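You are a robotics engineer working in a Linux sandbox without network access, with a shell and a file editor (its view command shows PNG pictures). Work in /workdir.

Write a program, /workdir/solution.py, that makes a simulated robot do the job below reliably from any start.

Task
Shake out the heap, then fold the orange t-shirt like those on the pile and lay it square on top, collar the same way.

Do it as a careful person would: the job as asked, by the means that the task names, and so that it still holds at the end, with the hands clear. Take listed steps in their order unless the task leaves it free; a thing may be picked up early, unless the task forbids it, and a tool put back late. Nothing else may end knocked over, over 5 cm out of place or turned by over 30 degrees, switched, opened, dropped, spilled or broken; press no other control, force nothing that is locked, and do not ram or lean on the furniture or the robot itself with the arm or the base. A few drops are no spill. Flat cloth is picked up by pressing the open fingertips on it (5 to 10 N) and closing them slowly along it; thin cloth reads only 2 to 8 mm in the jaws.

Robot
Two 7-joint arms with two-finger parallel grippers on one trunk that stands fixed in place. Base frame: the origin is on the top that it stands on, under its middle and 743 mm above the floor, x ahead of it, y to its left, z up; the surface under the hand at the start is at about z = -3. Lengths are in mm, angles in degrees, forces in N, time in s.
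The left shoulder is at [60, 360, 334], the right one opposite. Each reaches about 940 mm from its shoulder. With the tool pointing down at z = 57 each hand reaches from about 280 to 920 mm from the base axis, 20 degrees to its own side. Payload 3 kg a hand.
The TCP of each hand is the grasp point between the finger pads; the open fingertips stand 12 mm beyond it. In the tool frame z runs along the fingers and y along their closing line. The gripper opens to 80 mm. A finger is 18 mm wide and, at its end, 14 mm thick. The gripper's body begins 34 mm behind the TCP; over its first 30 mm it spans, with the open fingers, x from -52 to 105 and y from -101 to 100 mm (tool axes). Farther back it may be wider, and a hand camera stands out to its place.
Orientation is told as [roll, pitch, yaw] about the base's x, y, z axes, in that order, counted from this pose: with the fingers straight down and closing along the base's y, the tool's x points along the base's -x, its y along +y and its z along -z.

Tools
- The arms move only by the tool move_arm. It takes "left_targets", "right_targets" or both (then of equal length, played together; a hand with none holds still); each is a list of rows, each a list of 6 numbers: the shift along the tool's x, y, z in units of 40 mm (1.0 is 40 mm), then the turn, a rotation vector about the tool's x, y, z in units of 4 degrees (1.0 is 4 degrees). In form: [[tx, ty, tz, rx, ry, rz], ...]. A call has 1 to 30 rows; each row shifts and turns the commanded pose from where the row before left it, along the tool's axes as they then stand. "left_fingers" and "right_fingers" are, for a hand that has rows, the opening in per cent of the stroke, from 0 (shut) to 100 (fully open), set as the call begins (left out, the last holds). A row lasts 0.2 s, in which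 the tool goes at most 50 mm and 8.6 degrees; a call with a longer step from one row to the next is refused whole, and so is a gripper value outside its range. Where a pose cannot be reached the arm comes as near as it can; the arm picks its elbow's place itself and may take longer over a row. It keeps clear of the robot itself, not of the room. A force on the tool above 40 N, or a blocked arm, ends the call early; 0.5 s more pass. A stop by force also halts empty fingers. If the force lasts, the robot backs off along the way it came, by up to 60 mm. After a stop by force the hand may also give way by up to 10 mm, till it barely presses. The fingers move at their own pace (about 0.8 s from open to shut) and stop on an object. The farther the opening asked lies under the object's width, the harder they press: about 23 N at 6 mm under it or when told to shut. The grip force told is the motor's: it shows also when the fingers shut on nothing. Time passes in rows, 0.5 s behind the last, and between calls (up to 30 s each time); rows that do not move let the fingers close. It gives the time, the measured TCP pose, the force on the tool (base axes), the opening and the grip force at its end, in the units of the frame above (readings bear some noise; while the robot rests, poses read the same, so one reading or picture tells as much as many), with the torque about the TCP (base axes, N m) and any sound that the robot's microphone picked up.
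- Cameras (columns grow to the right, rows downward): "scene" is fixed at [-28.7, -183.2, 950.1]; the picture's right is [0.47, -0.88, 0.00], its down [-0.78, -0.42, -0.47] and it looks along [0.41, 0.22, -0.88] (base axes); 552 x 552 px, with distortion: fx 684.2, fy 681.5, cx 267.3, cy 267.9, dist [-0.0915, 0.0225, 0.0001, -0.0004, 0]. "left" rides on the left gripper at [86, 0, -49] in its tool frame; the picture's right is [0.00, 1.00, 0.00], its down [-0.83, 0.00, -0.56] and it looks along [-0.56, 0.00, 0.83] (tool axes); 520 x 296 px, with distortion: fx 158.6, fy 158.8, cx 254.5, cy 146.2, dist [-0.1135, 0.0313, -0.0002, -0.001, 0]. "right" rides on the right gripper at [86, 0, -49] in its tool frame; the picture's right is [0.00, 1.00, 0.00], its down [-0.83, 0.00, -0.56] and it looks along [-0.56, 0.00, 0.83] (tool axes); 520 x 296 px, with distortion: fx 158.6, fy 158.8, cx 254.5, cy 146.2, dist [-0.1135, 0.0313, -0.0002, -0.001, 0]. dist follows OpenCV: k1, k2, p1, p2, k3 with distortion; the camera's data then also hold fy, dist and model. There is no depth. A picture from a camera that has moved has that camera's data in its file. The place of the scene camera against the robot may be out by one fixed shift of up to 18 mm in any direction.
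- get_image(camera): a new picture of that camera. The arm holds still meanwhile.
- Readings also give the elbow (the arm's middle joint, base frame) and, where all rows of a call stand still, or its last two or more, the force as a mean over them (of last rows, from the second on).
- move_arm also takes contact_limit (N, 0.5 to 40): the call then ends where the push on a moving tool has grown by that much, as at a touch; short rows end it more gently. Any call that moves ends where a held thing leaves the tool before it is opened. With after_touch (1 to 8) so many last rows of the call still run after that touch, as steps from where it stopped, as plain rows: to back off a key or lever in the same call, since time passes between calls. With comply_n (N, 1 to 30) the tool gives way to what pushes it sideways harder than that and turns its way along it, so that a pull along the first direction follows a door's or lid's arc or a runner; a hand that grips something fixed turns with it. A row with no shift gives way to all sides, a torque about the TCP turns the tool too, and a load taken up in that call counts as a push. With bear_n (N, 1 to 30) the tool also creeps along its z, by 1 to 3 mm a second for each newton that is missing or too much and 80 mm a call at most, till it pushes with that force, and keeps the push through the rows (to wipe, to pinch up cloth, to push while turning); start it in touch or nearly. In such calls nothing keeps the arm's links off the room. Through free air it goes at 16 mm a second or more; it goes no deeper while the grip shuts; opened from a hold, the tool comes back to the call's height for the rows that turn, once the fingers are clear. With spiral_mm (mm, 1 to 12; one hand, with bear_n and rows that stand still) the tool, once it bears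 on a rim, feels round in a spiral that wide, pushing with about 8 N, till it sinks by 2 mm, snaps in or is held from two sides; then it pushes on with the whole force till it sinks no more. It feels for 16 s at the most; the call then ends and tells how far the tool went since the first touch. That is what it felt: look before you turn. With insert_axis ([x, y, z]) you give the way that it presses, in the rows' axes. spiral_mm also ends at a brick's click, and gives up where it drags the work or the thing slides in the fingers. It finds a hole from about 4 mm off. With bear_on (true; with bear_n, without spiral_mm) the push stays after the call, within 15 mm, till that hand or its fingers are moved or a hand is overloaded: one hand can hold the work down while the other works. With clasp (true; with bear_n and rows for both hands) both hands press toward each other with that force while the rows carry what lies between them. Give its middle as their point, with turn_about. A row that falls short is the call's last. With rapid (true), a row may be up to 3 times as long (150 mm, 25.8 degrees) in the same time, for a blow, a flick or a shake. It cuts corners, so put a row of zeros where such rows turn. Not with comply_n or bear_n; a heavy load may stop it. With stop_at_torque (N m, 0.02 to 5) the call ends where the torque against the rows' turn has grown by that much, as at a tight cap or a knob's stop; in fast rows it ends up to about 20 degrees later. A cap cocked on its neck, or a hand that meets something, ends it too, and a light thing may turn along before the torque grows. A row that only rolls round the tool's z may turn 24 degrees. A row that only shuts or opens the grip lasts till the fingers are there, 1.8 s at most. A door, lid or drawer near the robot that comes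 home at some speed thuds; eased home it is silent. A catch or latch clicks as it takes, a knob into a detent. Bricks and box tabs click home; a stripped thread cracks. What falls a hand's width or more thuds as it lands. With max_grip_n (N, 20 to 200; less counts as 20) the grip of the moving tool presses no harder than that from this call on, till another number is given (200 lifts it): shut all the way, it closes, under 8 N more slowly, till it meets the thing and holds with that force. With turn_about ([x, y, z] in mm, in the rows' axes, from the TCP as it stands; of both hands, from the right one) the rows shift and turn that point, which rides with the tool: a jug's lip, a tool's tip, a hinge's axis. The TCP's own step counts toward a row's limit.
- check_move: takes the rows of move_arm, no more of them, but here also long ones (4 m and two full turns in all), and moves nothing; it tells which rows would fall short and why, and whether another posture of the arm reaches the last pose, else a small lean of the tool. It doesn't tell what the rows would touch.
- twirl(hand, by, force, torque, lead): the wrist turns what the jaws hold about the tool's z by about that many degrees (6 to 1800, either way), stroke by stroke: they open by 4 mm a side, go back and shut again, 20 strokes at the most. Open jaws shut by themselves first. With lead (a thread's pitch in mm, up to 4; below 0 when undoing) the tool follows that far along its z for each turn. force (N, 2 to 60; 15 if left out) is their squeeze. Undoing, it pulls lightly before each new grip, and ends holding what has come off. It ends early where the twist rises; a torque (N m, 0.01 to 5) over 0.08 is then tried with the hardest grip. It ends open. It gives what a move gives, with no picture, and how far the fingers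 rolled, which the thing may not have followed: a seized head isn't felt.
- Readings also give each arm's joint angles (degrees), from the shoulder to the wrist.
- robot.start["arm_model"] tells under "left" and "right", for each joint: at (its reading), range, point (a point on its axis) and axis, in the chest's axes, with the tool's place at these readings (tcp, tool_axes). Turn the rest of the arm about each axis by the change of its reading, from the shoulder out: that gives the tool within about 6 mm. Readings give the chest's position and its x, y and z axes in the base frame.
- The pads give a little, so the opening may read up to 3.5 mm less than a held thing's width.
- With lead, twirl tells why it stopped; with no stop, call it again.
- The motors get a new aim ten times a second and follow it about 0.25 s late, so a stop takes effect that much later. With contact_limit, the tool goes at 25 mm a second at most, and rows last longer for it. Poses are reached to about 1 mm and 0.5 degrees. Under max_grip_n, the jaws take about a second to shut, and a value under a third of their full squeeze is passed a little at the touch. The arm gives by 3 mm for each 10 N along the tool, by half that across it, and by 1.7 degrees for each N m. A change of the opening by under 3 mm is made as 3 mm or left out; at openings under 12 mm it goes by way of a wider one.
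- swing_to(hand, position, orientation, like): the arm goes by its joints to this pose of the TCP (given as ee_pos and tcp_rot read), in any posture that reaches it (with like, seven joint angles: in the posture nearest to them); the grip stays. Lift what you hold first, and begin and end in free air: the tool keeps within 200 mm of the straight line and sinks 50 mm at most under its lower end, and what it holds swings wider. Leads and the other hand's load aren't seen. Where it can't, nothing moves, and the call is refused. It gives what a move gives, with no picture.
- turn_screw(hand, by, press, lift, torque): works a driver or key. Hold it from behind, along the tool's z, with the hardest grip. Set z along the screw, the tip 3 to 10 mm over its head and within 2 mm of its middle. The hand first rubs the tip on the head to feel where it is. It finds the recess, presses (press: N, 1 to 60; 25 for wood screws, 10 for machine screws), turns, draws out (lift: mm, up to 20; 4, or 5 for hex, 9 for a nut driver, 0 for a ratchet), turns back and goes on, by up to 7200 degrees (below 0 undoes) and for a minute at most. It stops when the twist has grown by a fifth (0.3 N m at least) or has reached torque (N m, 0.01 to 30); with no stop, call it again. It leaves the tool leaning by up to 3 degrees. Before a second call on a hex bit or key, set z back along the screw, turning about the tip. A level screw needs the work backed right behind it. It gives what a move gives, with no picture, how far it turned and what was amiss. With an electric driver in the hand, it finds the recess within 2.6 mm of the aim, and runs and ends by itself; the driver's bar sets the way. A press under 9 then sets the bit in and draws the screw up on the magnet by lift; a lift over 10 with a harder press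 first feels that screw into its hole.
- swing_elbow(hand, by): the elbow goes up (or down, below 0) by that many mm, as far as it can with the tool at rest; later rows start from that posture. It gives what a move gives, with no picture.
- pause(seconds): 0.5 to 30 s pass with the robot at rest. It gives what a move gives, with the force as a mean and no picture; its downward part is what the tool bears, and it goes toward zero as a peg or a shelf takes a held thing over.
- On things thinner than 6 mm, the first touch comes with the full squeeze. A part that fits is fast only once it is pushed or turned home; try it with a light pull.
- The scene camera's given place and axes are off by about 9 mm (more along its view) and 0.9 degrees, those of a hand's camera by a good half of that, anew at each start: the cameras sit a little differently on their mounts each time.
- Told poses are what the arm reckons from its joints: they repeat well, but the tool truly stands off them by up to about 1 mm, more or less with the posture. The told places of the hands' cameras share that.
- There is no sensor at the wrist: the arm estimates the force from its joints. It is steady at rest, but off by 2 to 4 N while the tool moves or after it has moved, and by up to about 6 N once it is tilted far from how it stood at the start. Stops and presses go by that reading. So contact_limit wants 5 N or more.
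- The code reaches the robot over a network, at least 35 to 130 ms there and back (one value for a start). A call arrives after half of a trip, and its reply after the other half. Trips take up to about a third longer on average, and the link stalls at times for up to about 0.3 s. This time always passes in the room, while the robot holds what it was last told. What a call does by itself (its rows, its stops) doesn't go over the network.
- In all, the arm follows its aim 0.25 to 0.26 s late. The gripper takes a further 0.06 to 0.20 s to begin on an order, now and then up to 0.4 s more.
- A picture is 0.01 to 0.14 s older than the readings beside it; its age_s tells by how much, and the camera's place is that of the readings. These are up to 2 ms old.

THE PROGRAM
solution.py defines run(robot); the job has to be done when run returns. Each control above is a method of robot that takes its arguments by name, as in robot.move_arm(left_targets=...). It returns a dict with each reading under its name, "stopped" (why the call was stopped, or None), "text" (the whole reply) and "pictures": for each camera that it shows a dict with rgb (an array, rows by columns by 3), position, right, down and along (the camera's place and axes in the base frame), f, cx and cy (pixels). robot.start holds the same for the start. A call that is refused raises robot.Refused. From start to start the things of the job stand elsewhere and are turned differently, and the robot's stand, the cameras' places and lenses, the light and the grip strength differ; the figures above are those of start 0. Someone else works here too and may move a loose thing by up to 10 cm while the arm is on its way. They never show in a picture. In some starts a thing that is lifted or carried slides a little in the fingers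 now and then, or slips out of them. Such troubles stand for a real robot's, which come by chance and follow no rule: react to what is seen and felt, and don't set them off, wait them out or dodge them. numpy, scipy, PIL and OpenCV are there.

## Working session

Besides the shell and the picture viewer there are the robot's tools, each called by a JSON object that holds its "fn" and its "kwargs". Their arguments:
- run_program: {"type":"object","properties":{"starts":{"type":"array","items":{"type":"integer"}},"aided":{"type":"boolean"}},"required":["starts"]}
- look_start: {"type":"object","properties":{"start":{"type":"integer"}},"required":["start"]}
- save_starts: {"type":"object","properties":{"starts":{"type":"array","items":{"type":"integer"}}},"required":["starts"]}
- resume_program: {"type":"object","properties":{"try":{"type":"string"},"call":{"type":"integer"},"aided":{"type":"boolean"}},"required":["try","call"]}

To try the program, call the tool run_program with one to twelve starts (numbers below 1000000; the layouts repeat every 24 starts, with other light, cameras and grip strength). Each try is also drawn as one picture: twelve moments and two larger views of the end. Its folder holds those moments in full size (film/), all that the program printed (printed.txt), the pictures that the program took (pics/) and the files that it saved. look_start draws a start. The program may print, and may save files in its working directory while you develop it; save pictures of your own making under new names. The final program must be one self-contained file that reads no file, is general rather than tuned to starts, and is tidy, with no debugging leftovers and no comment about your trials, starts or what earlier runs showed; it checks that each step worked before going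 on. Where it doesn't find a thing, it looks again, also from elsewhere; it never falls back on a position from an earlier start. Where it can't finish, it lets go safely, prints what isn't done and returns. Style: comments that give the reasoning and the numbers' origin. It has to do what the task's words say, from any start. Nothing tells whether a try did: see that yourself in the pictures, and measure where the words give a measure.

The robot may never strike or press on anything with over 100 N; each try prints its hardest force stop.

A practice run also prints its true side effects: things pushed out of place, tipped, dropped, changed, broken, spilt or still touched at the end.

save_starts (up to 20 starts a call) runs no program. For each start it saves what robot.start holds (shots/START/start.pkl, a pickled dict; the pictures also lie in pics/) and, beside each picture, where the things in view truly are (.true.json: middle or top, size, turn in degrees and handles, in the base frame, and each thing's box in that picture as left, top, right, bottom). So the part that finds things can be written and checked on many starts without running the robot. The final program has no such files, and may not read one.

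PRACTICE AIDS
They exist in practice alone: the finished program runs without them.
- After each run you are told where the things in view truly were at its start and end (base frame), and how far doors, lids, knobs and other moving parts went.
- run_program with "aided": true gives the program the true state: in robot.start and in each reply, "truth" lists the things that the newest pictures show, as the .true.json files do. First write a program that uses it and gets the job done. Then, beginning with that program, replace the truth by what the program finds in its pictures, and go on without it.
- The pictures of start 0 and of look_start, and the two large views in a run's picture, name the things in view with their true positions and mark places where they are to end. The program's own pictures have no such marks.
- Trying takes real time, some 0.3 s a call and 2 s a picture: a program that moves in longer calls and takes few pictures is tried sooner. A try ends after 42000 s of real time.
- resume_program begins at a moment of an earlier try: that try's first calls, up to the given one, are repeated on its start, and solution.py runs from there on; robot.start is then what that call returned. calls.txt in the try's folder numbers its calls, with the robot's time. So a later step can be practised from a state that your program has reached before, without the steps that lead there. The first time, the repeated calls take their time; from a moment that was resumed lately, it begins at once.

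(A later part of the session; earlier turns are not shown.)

```bash
cd /workdir && cat src/20_arms.py; cat dev/hook.py dev/h2.py
```

```text
# ---------------------------------------------------------------- the arms' shape and reach

# A pose is [x, y, z, yaw, pitch, roll] of the TCP. At yaw 0 the fingers close along y and the
# camera is on the -x side; a positive pitch leans the hand away from its camera. A way is an
# array of poses, and "ways" holds one for each hand that moves.
SHOULDER = {hand: np.array([60.0, 360 * SIDE[hand], 334]) for hand in HANDS}
UPPER_ARM, FOREARM, HAND_LENGTH, ELBOW_OFFSET, WRIST_OFFSET = 327, 393, 207, 82, 88       # from the arm model
WRIST_SPAN = (225, 716)           # shoulder to wrist, with the elbow at the ends of its range
JOINT_RANGE = 164                 # of the first and the last joint, either way from its middle
FINGERTIP = 12                    # beyond the TCP
STROKE = 80
EDGE_TILT = 4.5                   # sets one open fingertip lower by the cloth's thickness
UP = np.array([0, 0, 1.0])

# Balls [x, y, z, radius] that cover a hand (tool frame) and the mast between the arms, and balls
# [share of the link, offset along the joint's axis, radius] for the arm's links. They are fitted
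# to where check_move says that the arms meet, and agree with it to about 20 mm.
HAND_BALLS = np.array([[0, 0, -5, 25], [0, -75, -65, 31], [0, 75, -65, 31], [73, 0, -58, 32], [-22, 0, -58, 30],
                       [0, -45, -135, 38], [0, 45, -135, 38], [0, 0, -220, 48]], float)
MAST_BALLS = np.array([[0, 0, 25, 45], [30, 0, 100, 22], [-25, 0, 100, 22], [-80, 0, 100, 22]]
                      + [[-0.2 * (z - 110), 0, z, 20] for z in range(170, 900, 50)], float)
FOREARM_BALLS = ((0, -100, 42), (0, 100, 42), (0.25, -60, 45), (0.25, 60, 45), (0.6, 0, 55))
UPPER_ARM_BALLS = ((0, -90, 52), (0, 90, 52), (0.5, 0, 55), (1, -60, 78), (1, 60, 78))
HAND_CORNERS = np.array([[*xy, -34] for xy in [*box(-32, 32, -100, 100), (105, 0), (-52, 0)]])


def pose(xy, z, yaw, pitch=0, roll=0):
    xy = np.asarray(xy, float)
    return np.stack(np.broadcast_arrays(xy[..., 0], xy[..., 1], z, yaw, pitch, roll), -1)


def raised(poses, by):
    return poses + np.array([0, 0, by, 0, 0, 0])


def part(ways, poses):
    return {hand: way[poses] for hand, way in ways.items()}


def along_way(way, marks):
    """The poses at fractional places in a way."""
    count = way.shape[-2]
    return np.transpose([np.interp(marks, range(count), own) for own in np.eye(count)]) @ way


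def divided(ways, counts):
    """The ways with each leg divided into so many steps."""
    marks = np.concatenate([[0], *(leg + np.arange(1, n + 1) / n for leg, n in enumerate(np.ceil(counts)))])
    return {hand: along_way(way, marks) for hand, way in ways.items()}


def tool_axes(poses):
    """The tool's axes, as the columns of a matrix."""
    (cy, cp, cr), (sy, sp, sr) = heading(poses[..., 3:]).T
    return np.array([[-cy * cp, -sy * cp, sp], [cy * sp * sr - sy * cr, sy * sp * sr + cy * cr, cp * sr],
                     [-cy * sp * cr - sy * sr, cy * sr - sy * sp * cr, -cp * cr]]).T


def bearing(hand, poses):
    return angle_of(poses[..., :2] - SHOULDER[hand][:2])


def wrist_turn(hand, poses, wrist):
    """How far the last joint stands from the middle of its range, which is at -45."""
    upright = poses[..., 3] - bearing(hand, wrist) + 45 * SIDE[hand]
    to_wrist = angle_of(np.einsum("...i,...ij->...j", wrist - poses[..., :3], tool_axes(poses)))
    return upright + wrap(to_wrist + 45 * SIDE[hand] - upright)


def unwound(hand, way):
    """The way with whole turns taken off its yaw, so that it begins in the wrist's range."""
    way = np.array(way, float, ndmin=2)
    first = way[..., :1, :]
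    way[..., 3] -= 360 * np.round(wrist_turn(hand, first, elbow_and_wrist(hand, first)[1]) / 360)
    return way


def turned_round(way):
    """The same grips with the camera on the hand's other side."""
    return way * [1, 1, 1, 1, -1, -1] + [0, 0, 0, 180, 0, 0]


def leaned(hand, way):
    """The way with the hand leant where upright it would barely reach."""
    height = way[..., 2] + HAND_LENGTH - SHOULDER[hand][2]
    near = np.sqrt(np.maximum((WRIST_SPAN[0] + 22) ** 2 - np.maximum(height, 0) ** 2, 0))
    far = np.sqrt(np.maximum((WRIST_SPAN[1] - 25) ** 2 - height ** 2, 0))
    outward = heading(way[..., 3] - bearing(hand, way))       # how pitch and roll move the wrist
    # The camera and the hand's body keep off the table, and a pinch needs both fingertips down.
    roll = np.interp(way[..., 2], (20, 25, 60), (EDGE_TILT, 16, 28))
    way = way.copy()
    for axis, limits in enumerate(((np.minimum(way[..., 4], -14), 25), (-roll, roll))):
        radius = (norm(way[..., :2] - SHOULDER[hand][:2]) - WRIST_OFFSET
                  + HAND_LENGTH * (np.radians(way[..., 4:]) * outward).sum(-1))
        lean = np.degrees((np.clip(radius, near, far) - radius) / HAND_LENGTH)
        way[..., 4 + axis] = np.clip(
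            way[..., 4 + axis] + lean * outward[..., axis] / np.maximum(outward[..., axis] ** 2, 0.3), *limits)
    return way


def through_gap(hand, way):
    """The way with the wrist kept before the mast, where the hand goes past it on the other arm's side."""
    back = (70, -150 * SIDE[hand]) - way[:, :2]
    x, y = (np.minimum(norm(back) / HAND_LENGTH, 0.9)[:, None] * heading(angle_of(back) - way[:, 3])).T
    lean = np.degrees([np.arctan2(x, np.sqrt(1 - x * x - y * y)), -np.arcsin(y)])
    return np.where(back[:, :1] > 0, pose(way[:, :2], way[:, 2], way[:, 3], *lean), leaned(hand, way))


def elbow_and_wrist(hand, poses):
    """Where they stand with the elbow up."""
    along_tool, shoulder = tool_axes(poses)[..., 2], SHOULDER[hand]
    flange = poses[..., :3] - HAND_LENGTH * along_tool
    inward = back = unit((shoulder - flange) * [1, 1, 0])
    for _ in range(3):        # the wrist is offset from the tool's axis toward the forearm
        wrist = flange + WRIST_OFFSET * unit(back - along_tool * (back * along_tool).sum(-1, keepdims=True))
        span, out = norm(wrist - shoulder)[..., None], unit(wrist - shoulder)
        foot = (span ** 2 + UPPER_ARM ** 2 - FOREARM ** 2) / (2 * span)
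        up = unit(UP - out * out[..., 2:])
        elbow = shoulder + foot * out + np.sqrt(np.maximum(UPPER_ARM ** 2 - foot ** 2, 0)) * up
        back = unit(elbow + ELBOW_OFFSET * up - wrist) + 0.1 * inward
    return elbow, wrist


def arm_shape(hand, poses):
    """Balls that cover the arm, and how far it is from its joints' ends."""
    axes, shoulder = tool_axes(poses), SHOULDER[hand]
    elbow, wrist = elbow_and_wrist(hand, poses)
    balls = [(poses[..., :3] + axes @ ball[:3], ball[3]) for ball in HAND_BALLS]
    wrist_axis = unit(np.cross(axes[..., 2], wrist - poses[..., :3]))
    elbow_axis = unit(np.cross(UP, wrist - shoulder))
    balls += [(wrist + share * (elbow - wrist) + aside * wrist_axis, r) for share, aside, r in FOREARM_BALLS]
    balls += [(elbow + share * (shoulder - elbow) + aside * elbow_axis, r) for share, aside, r in UPPER_ARM_BALLS]
    balls.append((np.broadcast_to(shoulder - 230 * UP, elbow.shape), 105))
    turn = np.maximum(abs(wrist_turn(hand, poses, wrist)), abs(bearing(hand, wrist)))
    # A hand that is low has to come down past the shoulder's height, where the span is least.
    least_span = norm(np.maximum(wrist - shoulder, [-np.inf, -np.inf, 0]))
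    slack = np.min([least_span - WRIST_SPAN[0], WRIST_SPAN[1] - norm(wrist - shoulder),
                    norm((wrist - shoulder)[..., :2]) - 80,         # over the shoulder, the arm would spin
                    4 * (JOINT_RANGE - 3 - turn)], axis=0)          # a degree counts as 4 mm
    return (np.stack([b[0] for b in balls], -2), np.array([b[1] for b in balls])), slack


def gap(first, second):
    """The least distance between two sets of balls."""
    a, b = np.float32(first[0]), np.float32(second[0])
    squares = (a * a).sum(-1)[..., None] + (b * b).sum(-1)[..., None, :] - 2 * a @ np.swapaxes(b, -1, -2)
    return (np.sqrt(np.abs(squares)) - np.float32(first[1][:, None] + second[1])).min((-1, -2))


def own_clearances(shape, slack):
    """How far one arm keeps from its joints' ends, the mast and its own shoulder."""
    at, radii = shape
    return [slack, gap(shape, (MAST_BALLS[:, :3], MAST_BALLS[:, 3])),
            gap((at[..., :8, :], radii[:8]), (at[..., -4:, :], radii[-4:]))]


def clearances(ways):
    """All clearances of the arms, pose by pose; a hand that has no way is parked."""
    left, right = (arm_shape(hand, ways.get(hand, PARKED[hand][None])) for hand in HANDS)
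    return own_clearances(*left) + own_clearances(*right) + [gap(left[0], right[0])]


def least(rooms):
    """The least of several clearances all along a way."""
    return functools.reduce(np.minimum, rooms).min(-1)


def underside(poses):
    """The lowest corners of a hand's body and camera."""
    return poses[..., None, :3] + HAND_CORNERS @ np.swapaxes(tool_axes(poses), -1, -2)


def tip_depth(poses, opening):
    """How far the lowest corner of the fingertips is below the TCP."""
    return abs(tool_axes(poses)[..., 2, :]) @ (9, opening / 2 + 14, FINGERTIP)


def posture(hand, goal):
    """The joint angles for a pose with the elbow up and the wrist not wound round."""
    elbow, wrist = elbow_and_wrist(hand, goal)
    toward, side, hand_link = bearing(hand, wrist), SIDE[hand], -tool_axes(goal)[:, 2]
    upper, fore, tool = (np.degrees(np.arctan2(link[:2] @ heading(toward), link[2]))
                         for link in (elbow - SHOULDER[hand], wrist - elbow, hand_link))
    upper, fore = upper - 14.6, fore % 360 + 12.1       # the elbow joint lies off both links' axes
    aside = np.degrees(np.arctan2(hand_link[:2] @ heading(toward + 90), max(np.sin(np.radians(fore - tool)), 0.4)))
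    return np.array([-side * toward, upper, 0, fore - upper, side * aside, 180 + tool - fore,
                     side * wrist_turn(hand, goal, wrist) - 45]).tolist()


# ---------------------------------------------------------------- moving

PARKED = {hand: pose((400, 480 * SIDE[hand]), 400, 0) for hand in HANDS}
IN_GAP = {hand: pose((50, 150 * SIDE[hand]), 480, -87 * SIDE[hand]) for hand in HANDS}
BEHIND = {hand: pose((-100, 225 * SIDE[hand]), 480, -135 * SIDE[hand]) for hand in HANDS}
ROW_TIME = 0.2
BRISK, CALM, GENTLE, CREEP = 235, 150, 80, 8      # speeds in mm/s
TURN_RATE = 30                    # degrees a second
EMPTY_JAWS = 0.35                 # a single ply of the cloth reads twice this


def swung_aside(hand, at):
    """A pose a little higher and farther round the shoulder, away from the other arm."""
    shoulder, turn = SHOULDER[hand][:2], 22 * SIDE[hand]
    return pose(Frame(shoulder, turn).to_base(at[:2] - shoulder), max(at[2], 180), at[3] + turn, *at[4:])


def swing_costs(hand, stops):
    """The costs of a hand's swings between its stops, as [from, to, the other hand's stop].

    The robot's own way round an obstacle grazes it, so swings that pass near anything are dear.
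    """
    own, shoulder = stops[hand], SHOULDER[hand][:2]
    polar = np.column_stack([norm(own[:, :2] - shoulder), bearing(hand, own), own[:, 2:]])
    ways = polar[:, None, None] + np.linspace(0, 1, 16)[:, None] * (polar - polar[:, None])[:, :, None]
    ways[..., :2] = shoulder + ways[..., :1] * heading(ways[..., 1])
    shape, slack = arm_shape(hand, ways[:, :, None])
    _, from_mast, _ = own_clearances(shape, slack)
    room = np.minimum(gap(shape, arm_shape(OTHER[hand], stops[OTHER[hand]][:, None])[0]), from_mast + 30)
    lengths = norm(np.diff(ways, axis=2)).sum(-1, keepdims=True)
    return np.minimum(lengths / 20, 1) + (lengths + 1) / 1000 * (1 + (np.maximum(70 - room, 0) / 12) ** 4).mean(-1)


class Arms:
    """Both arms, moved through poses in the base frame."""

    def __init__(self, robot):
        self.robot, self.reading = robot, robot.start

    def pose(self, hand):
        return unwound(hand, [*self.reading[hand + "_ee_pos"], *self.reading[hand + "_tcp_rot"][::-1]])[0]

    def force(self, hand):
        return np.array(self.reading[hand + "_contact_force"])

    def opening(self, hand):
        return self.reading[hand + "_gripper_width"]

    def rows(self, hand, way):
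        """The tool's own steps that lead from where it is through these poses."""
        way = np.vstack([self.pose(hand), way])
        axes = tool_axes(way)
        shifts = np.einsum("nij,ni->nj", axes[:-1], np.diff(way[:, :3], axis=0))
        turns = Rotation.from_matrix(np.swapaxes(axes[:-1], 1, 2) @ axes[1:]).as_rotvec(degrees=True)
        return np.hstack([shifts / 40, turns / 4]).round(5).tolist()

    def play(self, rows, opening=None, **options):
        """Run rows. Gives the reason of a stop, if contact_limit asks for one."""
        call = {hand + "_targets": steps for hand, steps in rows.items()}
        if opening is not None:
            call.update({hand + "_fingers": 100 * opening / STROKE for hand in rows})
        try:
            self.reading = self.robot.move_arm(**call, **options)
        except self.robot.Refused as refusal:
            raise Trouble(f"a move was refused: {refusal}")
        if self.reading["stopped"] and "contact_limit" not in options:
            raise Trouble(self.reading["stopped"])
        return self.reading["stopped"]

    def stay(self, hands, opening=None, **options):
        """Come to rest, or let the fingers go to an opening."""
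        self.play({hand: [[0] * 6] for hand in hands}, opening, **options)

    def in_steps(self, ways, speeds=None):
        """A pose for each row, going straight from pose to pose; without speeds, 30 at most."""
        ways = {hand: np.vstack([self.pose(hand), way]) for hand, way in ways.items()}
        for way in ways.values():
            way[0, 3] = way[1, 3] + wrap(way[0, 3] - way[1, 3])
        legs = np.diff(list(ways.values()), axis=1)
        times = np.maximum(norm(legs[..., :3]) / (speeds or BRISK), norm(legs[..., 3:]) / TURN_RATE).max(0) + 1e-6
        return part(divided(ways, times / ROW_TIME if speeds else times / times.sum() * (30 - len(times))), slice(1, None))

    def follow(self, ways, speeds=BRISK, opening=None, **options):
        """Go through the ways' poses, all hands in step, with a speed for each leg or for all."""
        ways, setbacks = self.in_steps(ways, speeds), 0
        while not (stop := self.play({hand: self.rows(hand, way[:30]) for hand, way in ways.items()}, opening, **options)):
            off = np.max([norm(way[:, :3] - self.pose(hand)[:3]) for hand, way in ways.items()], axis=0)
            if off[:30][-1] > 20:
                if (setbacks := setbacks + 1) > 2:
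                    raise Trouble("a hand fell short of its aim")
                log('SETBACK', self.reading.get('text', '').split('reach')[-1][:200])
                self.raise_elbows(ways)
                ways = self.in_steps(part(ways, slice(min(off[:30].argmin() + 2, len(off) - 1), None)), np.min(speeds))
            elif len(off) > 30:
                ways = part(ways, slice(29 if off[29] > 2 else 30, None))
            else:
                break
        return stop

    def thread(self, ways, count, speed):
        """Go through the first poses of tight ways, raising the elbows whenever the rest is out of reach."""
        for k in range(count):
            if not self.can_follow(part(ways, slice(k, None))):
                self.raise_elbows(ways)
                if not self.can_follow(part(ways, k)):
                    raise Trouble("the arms are in each other's way")
            self.follow(part(ways, k), speed)

    def can_follow(self, ways):
        try:
            reply = self.robot.check_move(**{hand + "_targets": self.rows(hand, way)
                                             for hand, way in self.in_steps(ways).items()})
        except self.robot.Refused:
            return False
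        return reply["text"].startswith("every row is in reach")

    def rise(self, hands, height):
        """Lift the hands straight to a height, or as near to it as they come."""
        with contextlib.suppress(Trouble):
            self.follow({hand: raised(self.pose(hand), max(height - self.pose(hand)[2], 0)) for hand in hands}, CALM)

    def touch(self, goals):
        """Lower each hand toward its pose till it barely presses on something."""
        while goals and (stop := self.follow(goals, CREEP, contact_limit=6)):
            goals = {hand: goal for hand, goal in goals.items() if f"({OTHER[hand]} hand)" in stop}

    def swing(self, hand, goal):
        try:
            self.reading = self.robot.swing_to(hand=hand, position=goal[:3].tolist(), like=posture(hand, goal),
                                               orientation=wrap(goal[:2:-1]).tolist())
        except self.robot.Refused as refusal:
            log('SWING', hand, goal, refusal)
            return False
        log('swing', hand, goal, self.reading['t'], self.reading[hand + '_joint angles'], self.reading['stopped'])
        if self.reading["stopped"]:
            raise Trouble(self.reading["stopped"])
        return True

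    def travel(self, goals):
        """Swing the empty hands to these poses, one at a time and well clear of each other."""
        stops = {}
        for hand in HANDS:
            ends = self.pose(hand), unwound(hand, goals.get(hand, PARKED[hand]))[0]
            stops[hand] = np.array([*ends, *(swung_aside(hand, end) for end in ends), PARKED[hand], IN_GAP[hand], BEHIND[hand]])
        # A state is 7 times the left hand's stop plus the right one's: they go from 0 to 8.
        costs = (np.einsum("acb,bd->abcd", swing_costs("left", stops), np.eye(7))
                 + np.einsum("bda,ac->abcd", swing_costs("right", stops), np.eye(7))).reshape(49, 49)
        state, refusals = 0, 0
        while state != 8:
            following = csgraph.dijkstra(costs.T.copy(), indices=8, return_predecessors=True)[1][state]
            hand, stop = ("left", following // 7) if following % 7 == state % 7 else ("right", following % 7)
            if norm(self.pose(hand) - stops[hand][stop]) < 5 or self.swing(hand, stops[hand][stop]):
                state = following
            elif (refusals := refusals + 1) > 2:
                raise Trouble("the arms are in each other's way")
            else:
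                costs[state, following] = 0

    def raise_elbows(self, hands):
        """An elbow that has drifted to the side would drift on, and run into the mast or a joint's end."""
        for hand in hands:
            if self.reading[hand + "_elbow"][2] < elbow_and_wrist(hand, self.pose(hand))[0][2] - 8:
                log('ELBOW', hand, self.reading[hand + '_joint angles'], self.reading[hand + '_elbow'], elbow_and_wrist(hand, self.pose(hand))[0], self.pose(hand))
                with contextlib.suppress(self.robot.Refused):
                    self.reading = self.robot.swing_elbow(hand=hand, by=300)
                log('elbow', self.reading['t'], self.reading[hand + '_joint angles'], self.reading[hand + '_elbow'], self.pose(hand), self.reading['stopped'])


# ======== dev only
import os, pickle, time, traceback
_T0=time.time(); _LOG=open('log.txt','w',buffering=1); _N=[0]; _TRUTH={}
def log(*a): _LOG.write(f'[{time.time()-_T0:.0f}s] '+' '.join(map(str,a))+'\n')
def startno(): return int(os.getcwd().split('start')[-1].split('_')[0])
np.set_printoptions(precision=1,suppress=True,linewidth=200)
_play=Arms.play
def _play2(self,rows,opening=None,**o):
    try: return _play(self,rows,opening,**o)
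    finally:
        r=self.reading
        who=[f.name for f in traceback.extract_stack()[:-1] if 'follow' not in f.name][-2:]
        log(f"t={r['t']}",'>'.join(who[:2]),len(next(iter(rows.values()))),opening,{k:v for k,v in o.items() if k!='rapid'} or '',(r['stopped'] or '')[:90],*[f"{h[0]}:{np.round(self.pose(h),1).tolist()} F{r[h+'_contact_force']} w{r[h+'_gripper_width']} J{np.int32(r[h+'_joint angles'][:4])}" for h in rows])
Arms.play=_play2
_follow=Arms.follow
def _follow2(self,ways,*a,**k):
    try: return _follow(self,ways,*a,**k)
    except Trouble as e:
        log('FAIL',e,{h:np.array(w,ndmin=2)[-1] for h,w in ways.items()},self.reading['text'].replace('\n',' | ')); raise
Arms.follow=_follow2
def _picture(self,hand):
    r=self.robot.get_image(camera=hand)
    for t in r.get('truth') or []: _TRUTH['shirt' if t['name']=='orange t-shirt' else 'pile' if t['centre'][2]>15 else 'low']=t
    return r['pictures'][hand]
Job.picture=_picture
_look=Job.look
def _look2(self,*a,**k):
    _TRUTH.pop('shirt',None)
    c=_look(self,*a,**k); dump(self); return c
def dump(self):
    _N[0]+=1
    pickle.dump(dict(views=[(v.picture,vars(v.camera)) for v in self.views],cams={h:vars(c) for h,c in self.cameras.items()},table=(self.table.origin,self.table.angle),pile=(self.room.pile.origin,self.room.pile.angle),z=self.table_z,truth=dict(_TRUTH),t=self.arms.reading['t']),open(f'look{_N[0]:02d}.pkl','wb'))
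    t=_TRUTH.get('shirt')
    log('LOOK',_N[0],t and (t['own_corners'],t['neck'],t['lies_open'],t['top_z']))
Job.look=_look2
def state():
    t=_TRUTH.get('shirt'); return t and t['lies_open']
def _can(self,ways):
    try: t=self.robot.check_move(**{hand+"_targets":self.rows(hand,w) for hand,w in self.in_steps(ways).items()})['text']
    except self.robot.Refused as e: t='REFUSED '+str(e)
    ok=t.startswith("every row is in reach")
    if not ok: log('CHECK',t[:300].replace('\n',' | '),{h:np.round(w).tolist() for h,w in ways.items()})
    return ok
Arms.can_follow=_can
def restore(job,f):
    d=pickle.load(open('/workdir/runs/'+f,'rb')); job.cameras={}
    for h,c in d['cams'].items(): job.cameras[h]=HandCamera.__new__(HandCamera); job.cameras[h].__dict__.update(c)
    job.table,job.table_z=Frame(*d['table']),d['z']; job.room=Room(job.table,Frame(*d['pile'])); job.touches=[d['z']+13]; _TRUTH.update(d['truth'])
_S=[0]
def snap(job,cams,name):
    for c in cams:
        _S[0]+=1; im=job.robot.get_image(camera=c)['pictures'][c]['rgb']
        cv2.imwrite(f'snap{_S[0]:02d}_{name}_{c[0]}.png',np.ascontiguousarray(np.array(im,np.uint8)[...,::-1]))
_run=run
def run(robot):
    try: _run(robot)
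    except Exception as e: log(traceback.format_exc()); print('CRASH',repr(e))
def why(room,ways):
    W={hand: np.array(ways.get(hand, PARKED[hand][None]),ndmin=2) for hand in HANDS}
    c=dict(zip('jointL mastL selfL jointR mastR selfR arms'.split(),clearances(W)))
    for h,w in ways.items():
        c['pile'+h[0]]=room.over_pile(w); c['fing'+h[0]]=room.fingers(w[:1])
        sp=norm(elbow_and_wrist(h,w)[1]-SHOULDER[h]); c['far'+h[0]]=WRIST_SPAN[1]-sp-.01; c['near'+h[0]]=sp-WRIST_SPAN[0]-.01
    return ' '.join(f'{k}@{v.argmin()}={v.min():.0f}' for k,v in sorted(c.items(),key=lambda kv:kv[1].min())[:3])

# ======== dev only: variants, logging of truth, experiments
GRIP=(60,70)[startno()//24%2]
log('VARIANT',GRIP)
def quad(self,tag):
    t=_TRUTH.get('shirt')
    if not t: return
    q=np.array(t['corners'])[:,:2]; neck=np.array(t['neck'][:2]); m=q.mean(0)
    f=Frame(m,angle_of(neck-m)); l=f.to_local(q); q=q[[(l@d).argmax() for d in ((-1,1),(-1,-1),(1,1),(1,-1))]]
    p=_TRUTH.get('pile'); P=Frame(p['centre'][:2],p['yaw']+90) if p else self.room.pile
    log(tag,np.int32(P.to_local(q)).tolist(),'neck',np.int32(P.to_local(neck)),'own',np.int32(P.to_local(np.array(t['own_corners'])[:,:2])).tolist(),'top',t['top_z'],'pile',np.append(*self.room.pile.offset_of(P)))
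_inspect=Job.inspect
def _inspect2(self,spot):
    try: c,p,x=_inspect(self,spot)
    finally: quad(self,'QUAD')
    e=self.room.pile.to_local(c.edge); log('EXT',e.min(0),e.max(0),'size',np.ptp(p.to_local(c.edge),axis=0),'frame',np.append(*self.room.pile.offset_of(p)),[round(v) for v in x.values()]); return c,p,x
Job.inspect=_inspect2
def push(self,cloth,side):
    pile=self.room.pile; e=pile.to_local(cloth.edge); out=e[e[:,1]*side>max(e[:,1]*side)-8]; x=np.clip(out[:,0].mean()-10,-70,70); y=max(e[:,1]*side)
    xy=pile.to_base([(x,side*v) for v in (y+25,max(y+5,134),126,90,94)]); z=FINGERTIP+PILE_HEIGHT+np.array([-10,-10,3,6,45])
    ways=self.get_ready([(self.room.margin(w),w) for w in self.room.manned(hold(abreast(xy,0,0),z,[pile.angle]*5))])
    if ways:
        self.arms.follow(part(ways,0),GENTLE,36); self.arms.follow(part(ways,slice(1,None)),30); self.arms.rise(ways,150)
_stack=Job.stack
def _stack2(self,guess):
    self.result=None
    try: _stack(self,guess)
    finally:
        log('DONE')
        if self.result and misplacement(self.result[1],self.room.pile)<45:
            cloth,packet=self.result
            for side in (1,-1):
                e=self.room.pile.to_local(cloth.edge)[:,1]
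                if np.ptp(e)>226 and (e*side).max()>116:
                    log('PUSH',side)
                    with self.attempt('push'): push(self,cloth,side)
                    cloth,packet,_=self.inspect(packet)
Job.stack=_stack2
ALLOWANCES=(10,)
```

```bash
cd /workdir && cat src/35_shirt.py src/37_relief.py
```

```text
# ---------------------------------------------------------------- the shirt's outline

class Shape:
    """An outline that the shirt should have at some stage, in its own frame."""

    def __init__(self, outline):
        self.outline, self.edge = outline, outline_points(outline, 12)
        self.middle, self.area = self.edge.mean(0), cv2.contourArea(np.float32(outline))
        self.grid = Grid(self.middle, 400, 2)
        self.depth_map = self.grid.depth_in(self.grid.fill(outline))

    def depth(self, local):
        return self.grid.sample(self.depth_map, local)

    def fit(self, cloth, guess):
        def misses(place):
            depth = self.depth(Frame.at(place).to_local(cloth.edge))
            return depth - np.clip(depth, 0, cloth.unseen)

        return Frame.at(optimize.least_squares(misses, guess.place, loss="cauchy", f_scale=8).x)

    def flaw(self, cloth, frame):
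        """How far the cloth sticks out of this outline or falls short of it; short sleeves count less."""
        lack = cloth.lack(frame.to_base(self.edge)) / np.where(abs(self.edge[:, 1]) <= HEM[1], 1, 3)
        return max(-self.depth(frame.to_local(cloth.edge)).min(), lack.max())


# The flat shirt, measured in top-down maps; x runs from the hem to the collar.
HEM, ARMPIT, CUFF_LOW, CUFF, SHOULDER_SEAM, NECK = HALF_SHIRT = np.array(
    [[0, 177], [277, 177], [275, 222], [355, 265], [430, 160], [468, 55]], float)
PRINT = np.array([300.0, 0])
MIRROR = np.array([1, -1])
CREASE = PILE_SIZE[1] / 2 - 6     # of the side folds, from the middle; they roll outward as the shirt is carried
HEM_CREASE = 76                   # narrower flaps would fall open at the hem while the folded shirt hangs
FLAT = Shape(np.vstack([HALF_SHIRT, [[456, 0]], HALF_SHIRT[::-1] * MIRROR]))
HALF_STRIP = np.array([[0, HEM_CREASE], [210, CREASE], [451, CREASE], NECK])
ONE_SIDE_IN = {side: Shape(np.vstack([HALF_STRIP, HALF_SHIRT[::-1] * MIRROR]) * (1, side)) for side in (1, -1)}
STRIP = Shape(np.vstack([HALF_STRIP, HALF_STRIP[::-1] * MIRROR]))
PACKET = Shape(box(-PILE_SIZE[0] / 2, PILE_SIZE[0] / 2, -CREASE, CREASE))
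PACKET_THICKNESS = 16
OVERHANG = 70                     # so much cloth may hang over the table's edge
BRINK = 10                        # and that edge is known to within this


class Cloth:
    """The shirt as seen from above: its mask in a map and its outline."""

    def __init__(self, grid, mask, orange, on_table, height=None):
        self.grid, self.mask, self.orange, self.height = grid, mask, orange, height
        self.depth = grid.depth_in(mask)
        self.edge = outline_points(ndimage.gaussian_filter1d(grid.outline(mask), 1.5, axis=0, mode="wrap"), 6)
        self.middle = grid.xy[mask].mean(0)
        self.area = mask.sum() * grid.cell ** 2
        # Where the outline runs along the table's edge, more cloth may hang down out of sight.
        self.unseen = OVERHANG * (grid.sample(on_table, self.edge) < BRINK)
        brink = on_table < BRINK
        hanging = brink & (grid.depth_in(mask & brink) > np.maximum(1.5 * (on_table - BRINK), -OVERHANG))
        self.lacking = np.maximum(-grid.depth_in(mask | hanging), 0)

    def lack(self, points):
        """How far the cloth falls short of these points."""
        return self.grid.sample(self.lacking, points)

    def corner(self, near, outward):
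        """The point of the outline that juts out most in a direction, near a given one."""
        apart = self.edge - near
        return self.edge[np.argmax(apart @ outward - norm(apart) ** 2 / 90)]

    def edge_from(self, frame, start, toward):
        """Where a ray last leaves the cloth, all in a frame's own axes."""
        ray = start + np.arange(400)[::-1, None] * np.asarray(toward)
        return ray[np.minimum(self.grid.sample(self.depth, frame.to_base(ray)), 0).argmax()]

    def cut_off(self):
        """The points of the outline at which the pictures end."""
        return self.edge[self.grid.sample(self.grid.depth_in(np.isnan(self.orange)), self.edge) > -6]

    def ends(self):
        """The two points of the outline that are farthest apart."""
        apart = norm(self.edge[:, None] - self.edge)
        return self.edge[list(np.unravel_index(apart.argmax(), apart.shape))]

    def tips(self):
        """Lobes and corners, the one with the narrowest neck first: it is likely a sleeve."""
        hull = self.grid.fill(cv2.convexHull(np.float32(self.edge))[:, 0])
        notch = self.grid.sample(self.grid.depth_in(hull), self.edge)
        lobes = []
        for steps in range(8, 20):
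            before, after = np.roll(self.edge, steps, 0), np.roll(self.edge, -steps, 0)
            in_cloth = self.grid.sample(self.depth, (before + after) / 2) > 0
            set_off = 40 + np.minimum(np.roll(notch, steps), np.roll(notch, -steps)) - notch
            lobes.append(in_cloth * set_off * steps / (norm(after - before) + 20))
        lobes = ndimage.gaussian_filter1d(np.max(lobes, axis=0), 1, mode="wrap")
        peaks = np.flatnonzero(lobes == ndimage.maximum_filter1d(lobes, 17, mode="wrap"))
        return self.edge[peaks[np.argsort(-lobes[peaks])]]

    def shows_print(self):
        return ((self.depth > 10) & (self.orange < -0.2)).sum() * self.grid.cell ** 2 > 400


class Lie:
    """The shirt lying flat but for one straight fold, which may also miss it altogether."""

    def __init__(self, numbers):
        x, y, angle, fold_angle, self.fold_offset = self.numbers = numbers
        self.frame = Frame(np.array([x, y]) - FLAT.middle[0] * heading(angle), angle)
        self.fold_normal = heading(fold_angle)

    def past_fold(self, local):
        return (local - FLAT.middle) @ self.fold_normal - self.fold_offset

    def place(self, local):
        """Where these points of the flat shirt lie."""
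        over = np.maximum(self.past_fold(local), 0)[..., None]
        return self.frame.to_base(local - 2 * over * self.fold_normal)

    def overlap(self, local):
        """How deep these points lie over or under the part on the fold's other side."""
        mirrored = local - 2 * self.past_fold(local)[..., None] * self.fold_normal
        return FLAT.depth(mirrored)

    def misses(self, cloth):
        """How far the seen outline is from this one, and this one outside the seen."""
        local = self.frame.to_local(cloth.edge[::2])
        depth = np.minimum(np.maximum(FLAT.depth(local), self.overlap(local)), -self.past_fold(local))
        return np.append(depth - np.clip(depth, 0, cloth.unseen[::2]), cloth.lack(self.place(FLAT.edge)))

    def misfit(self, cloth):
        return np.sqrt((self.misses(cloth) ** 2).sum() / len(cloth.edge[::2]))


def radii(points, centre):
    """How far a shape reaches from a centre, in 72 directions."""
    reach = np.zeros(72)
    np.maximum.at(reach, np.int32(np.round(angle_of(points - centre) / 5)) % 72, norm(points - centre))
    return reach


@functools.lru_cache
def folded_shapes():
    """Fold, middle and radii of the shirt for folds all over it."""
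    points = FLAT.grid.xy[::4, ::4][FLAT.depth_map[::4, ::4] > 0]
    shapes = []
    for fold in itertools.product(range(0, 360, 10), range(0, 241, 20)):
        lying = Lie((0, 0, 0, *fold)).place(points)
        cells = np.unique(np.round(lying / 12) @ [1, 1j]).mean() * 12
        middle = np.array([cells.real, cells.imag])
        shapes.append((fold, middle, radii(lying, middle)))
    return [np.array(column) for column in zip(*shapes)]


def fit_lie(cloth):
    """The once-folded shirt whose outline is most like the one seen."""
    folds, middles, reaches = folded_shapes()
    seen = radii(cloth.grid.xy[cloth.mask], cloth.middle)
    unlike = np.array([np.abs(reaches - np.roll(seen, -turn)).mean(1) for turn in range(72)])
    lies = []
    for turn in np.argsort(unlike.min(1))[:14]:
        shape = unlike[turn].argmin()
        guess = [*Frame(cloth.middle, 5 * turn).to_base(-middles[shape]), 5 * turn, *folds[shape]]
        lies.append(Lie(optimize.least_squares(lambda numbers: Lie(numbers).misses(cloth), guess,
                                               loss="soft_l1", f_scale=10, max_nfev=25).x))
    return min(lies, key=lambda lie: lie.misfit(cloth))


def find_cloth(views, table, table_z, pile):
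    """The largest patch of cloth on the table besides the pile; None if there is none."""
    grid = Grid(table.origin, 760, 3)
    on_table = depth_in_box(table.to_local(grid.xy), TABLE_SIZE)
    corners = pile.to_base(PILE_OUTLINE)
    hidden = np.zeros(grid.shape, bool)
    for view in views:
        eye = view.position
        beyond = eye[:2] + (corners - eye[:2]) / (1 - PILE_HEIGHT / (eye[2] - table_z))
        hidden |= grid.fill(cv2.convexHull(np.float32(np.vstack([corners, beyond])))[:, 0])

    def patch(level):
        orange = fused(views, grid.xy, table_z + 4)
        inked = ndimage.binary_dilation((orange < -0.5) & (on_table > 20), iterations=2) & ~opened(~(orange > level), 25)
        mask = largest_part(opened(((orange > level) | inked) & (on_table > -50) & ~hidden, 3))
        return ndimage.binary_fill_holes(~opened(~mask, 3)), orange

    # In bright light the cloth stands out less.
    rough, _ = patch(np.interp(mean_seen([view.on_plane("green", grid.xy, table_z) for view in views]), (130, 165), (0.45, 0.25)))
    for view in views:
        view.learn_wood(grid.xy, table_z, (on_table > 20) & (grid.depth_in(rough | hidden) < -15))
    mask, orange = patch(0.45)
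    return Cloth(grid, mask, orange, on_table) if mask.sum() * grid.cell ** 2 > 100 * 100 else None


# ---------------------------------------------------------------- the folded shirt by its height

LEEWAY = 23                       # the 25 that the task allows in size and place, less the error of a scan


def relief(views, xy, table_z):
    """The heights at which the views agree on the grain; where they don't, that of the nearest such place."""
    # Views from far aside count less: for them an edge may hide the place.
    weights = np.float32([np.exp(-norm(xy - view.position[:2]) / 70) for view in views])
    levels, agreement = table_z + np.arange(-14, 120, 2), []
    for z in levels:
        grains = np.array([view.on_plane("grain", xy, z) for view in views])
        shares = weights * np.isfinite(grains)
        shares, grains = shares / (shares.sum(0) + 1e-9), np.nan_to_num(grains)
        alike = (shares * grains).sum(0) ** 2 - ((shares * grains) ** 2).sum(0)
        at_best = (shares * (1 - shares) * grains ** 2).sum(0)
        agreement.append(cv2.GaussianBlur(alike, (0, 0), 2) / (cv2.GaussianBlur(at_best, (0, 0), 2) + 0.03))
    heights = levels[np.argmax(agreement, 0)]
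    sure = opened((np.max(agreement, 0) > 0.35) & (ndimage.morphological_gradient(heights, 3) < 11), 5)
    return heights[tuple(ndimage.distance_transform_edt(~sure, return_indices=True)[1])]


def find_packet(views, table, table_z, pile, spot):
    """The folded shirt about a spot, and that together with the pile; None if it isn't there."""
    grid = Grid(spot, 260, 2.5)
    on_table = depth_in_box(table.to_local(grid.xy), TABLE_SIZE)
    on_pile = grid.depth_in(grid.fill(pile.to_base(PILE_OUTLINE)))
    for view in views:
        rough = opened(view.on_plane("orange", grid.xy, table_z) > 0.35, 5)
        view.learn_wood(grid.xy, table_z, (on_table > 20) & (grid.depth_in(rough) < -15))
    z = relief(views, grid.xy, table_z)
    orange = fused(views, grid.xy, z)
    # A place is bare if any one view shows wood there. The cloth's rim lies lower than its top.
    wood = np.any([opened(abs(view.on_plane("orange", grid.xy, z - 5) + 0.2) < 0.55, 3) for view in views], 0)
    cloth = ndimage.binary_fill_holes(~opened(~opened((orange > 0.45) & ~wood, 3), 7))
    bare = wood & (on_table > 20) & (z < table_z + 16)
    height = z - (np.median(z[bare]) if bare.any() else table_z)
    # Beside the pile's folded end, low cloth is the pile itself, which a drag may have shoved.
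    beside = on_pile < np.interp(pile.to_local(grid.xy)[..., 0], (-120, -60), (-40, -4))
    packet = largest_part(opened(cloth & (beside | (height > PILE_HEIGHT + 5)), 5))
    packet |= cloth & (grid.depth_in(packet) > -35) & (pile.to_local(grid.xy)[..., 0] > 40) & (on_pile < 8)
    packet = ndimage.binary_fill_holes(~opened(~largest_part(packet), 25))
    DBG.update(height=height, bias=np.median(z[bare]) - table_z, cloth=cloth)
    if packet.sum() * grid.cell ** 2 > 100 * 100:
        return [Cloth(grid, mask, orange, on_table, height) for mask in (packet, largest_part(cloth | packet))]
DBG = {}


def packet_frame(cloth, toward_collar):
    """The folded shirt's frame, from its sides and its folded edge; its open end is too ragged."""
    frame = Frame(cloth.middle, toward_collar)
    for _ in range(3):
        rear, front = (np.mean([cloth.edge_from(frame, (x, 0), (0, side)) for x in xs for side in (1, -1)], axis=0)
                       for xs in ((-80, -50), (30, 60)))
        left, middle, right = end = [cloth.edge_from(frame, (0, y), (-1, 0)) for y in (65, 0, -65)]
        frame = frame.moved((np.mean(end, axis=0)[0] + PILE_SIZE[0] / 2, (rear + front)[1] / 2),
                            angle_of(2 * unit(front - rear) + left_of(unit(right - left))))
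    return frame


def faults(cloth, packet, front, floor):
    """By how much the folded shirt fails each measure of a neat one; front is its frame by its print."""
    outline, sides = packet.to_local(cloth.edge), heading(np.arange(0, 360, 90))
    juts = [reach.max() - np.median(reach[(reach > 0) & (abs(along) < 85)])
            for reach, along in zip(sides @ outline.T, left_of(sides) @ outline.T)]
    collar = packet.to_local(front.to_base((PILE_SIZE[0] / 2, 0)))
    return {"is not of the pile's size": abs(np.ptp(outline, axis=0) - PILE_SIZE).max() - LEEWAY,
            "has cloth sticking out": max(np.subtract(juts, (22, 15, 15, 15))),       # the neck juts out by its cut
            "is not smooth": np.percentile(cloth.height[cloth.depth > 8], 99.5) - floor - 48,
            "has its collar off the middle": abs(collar[1]) - 28}
```

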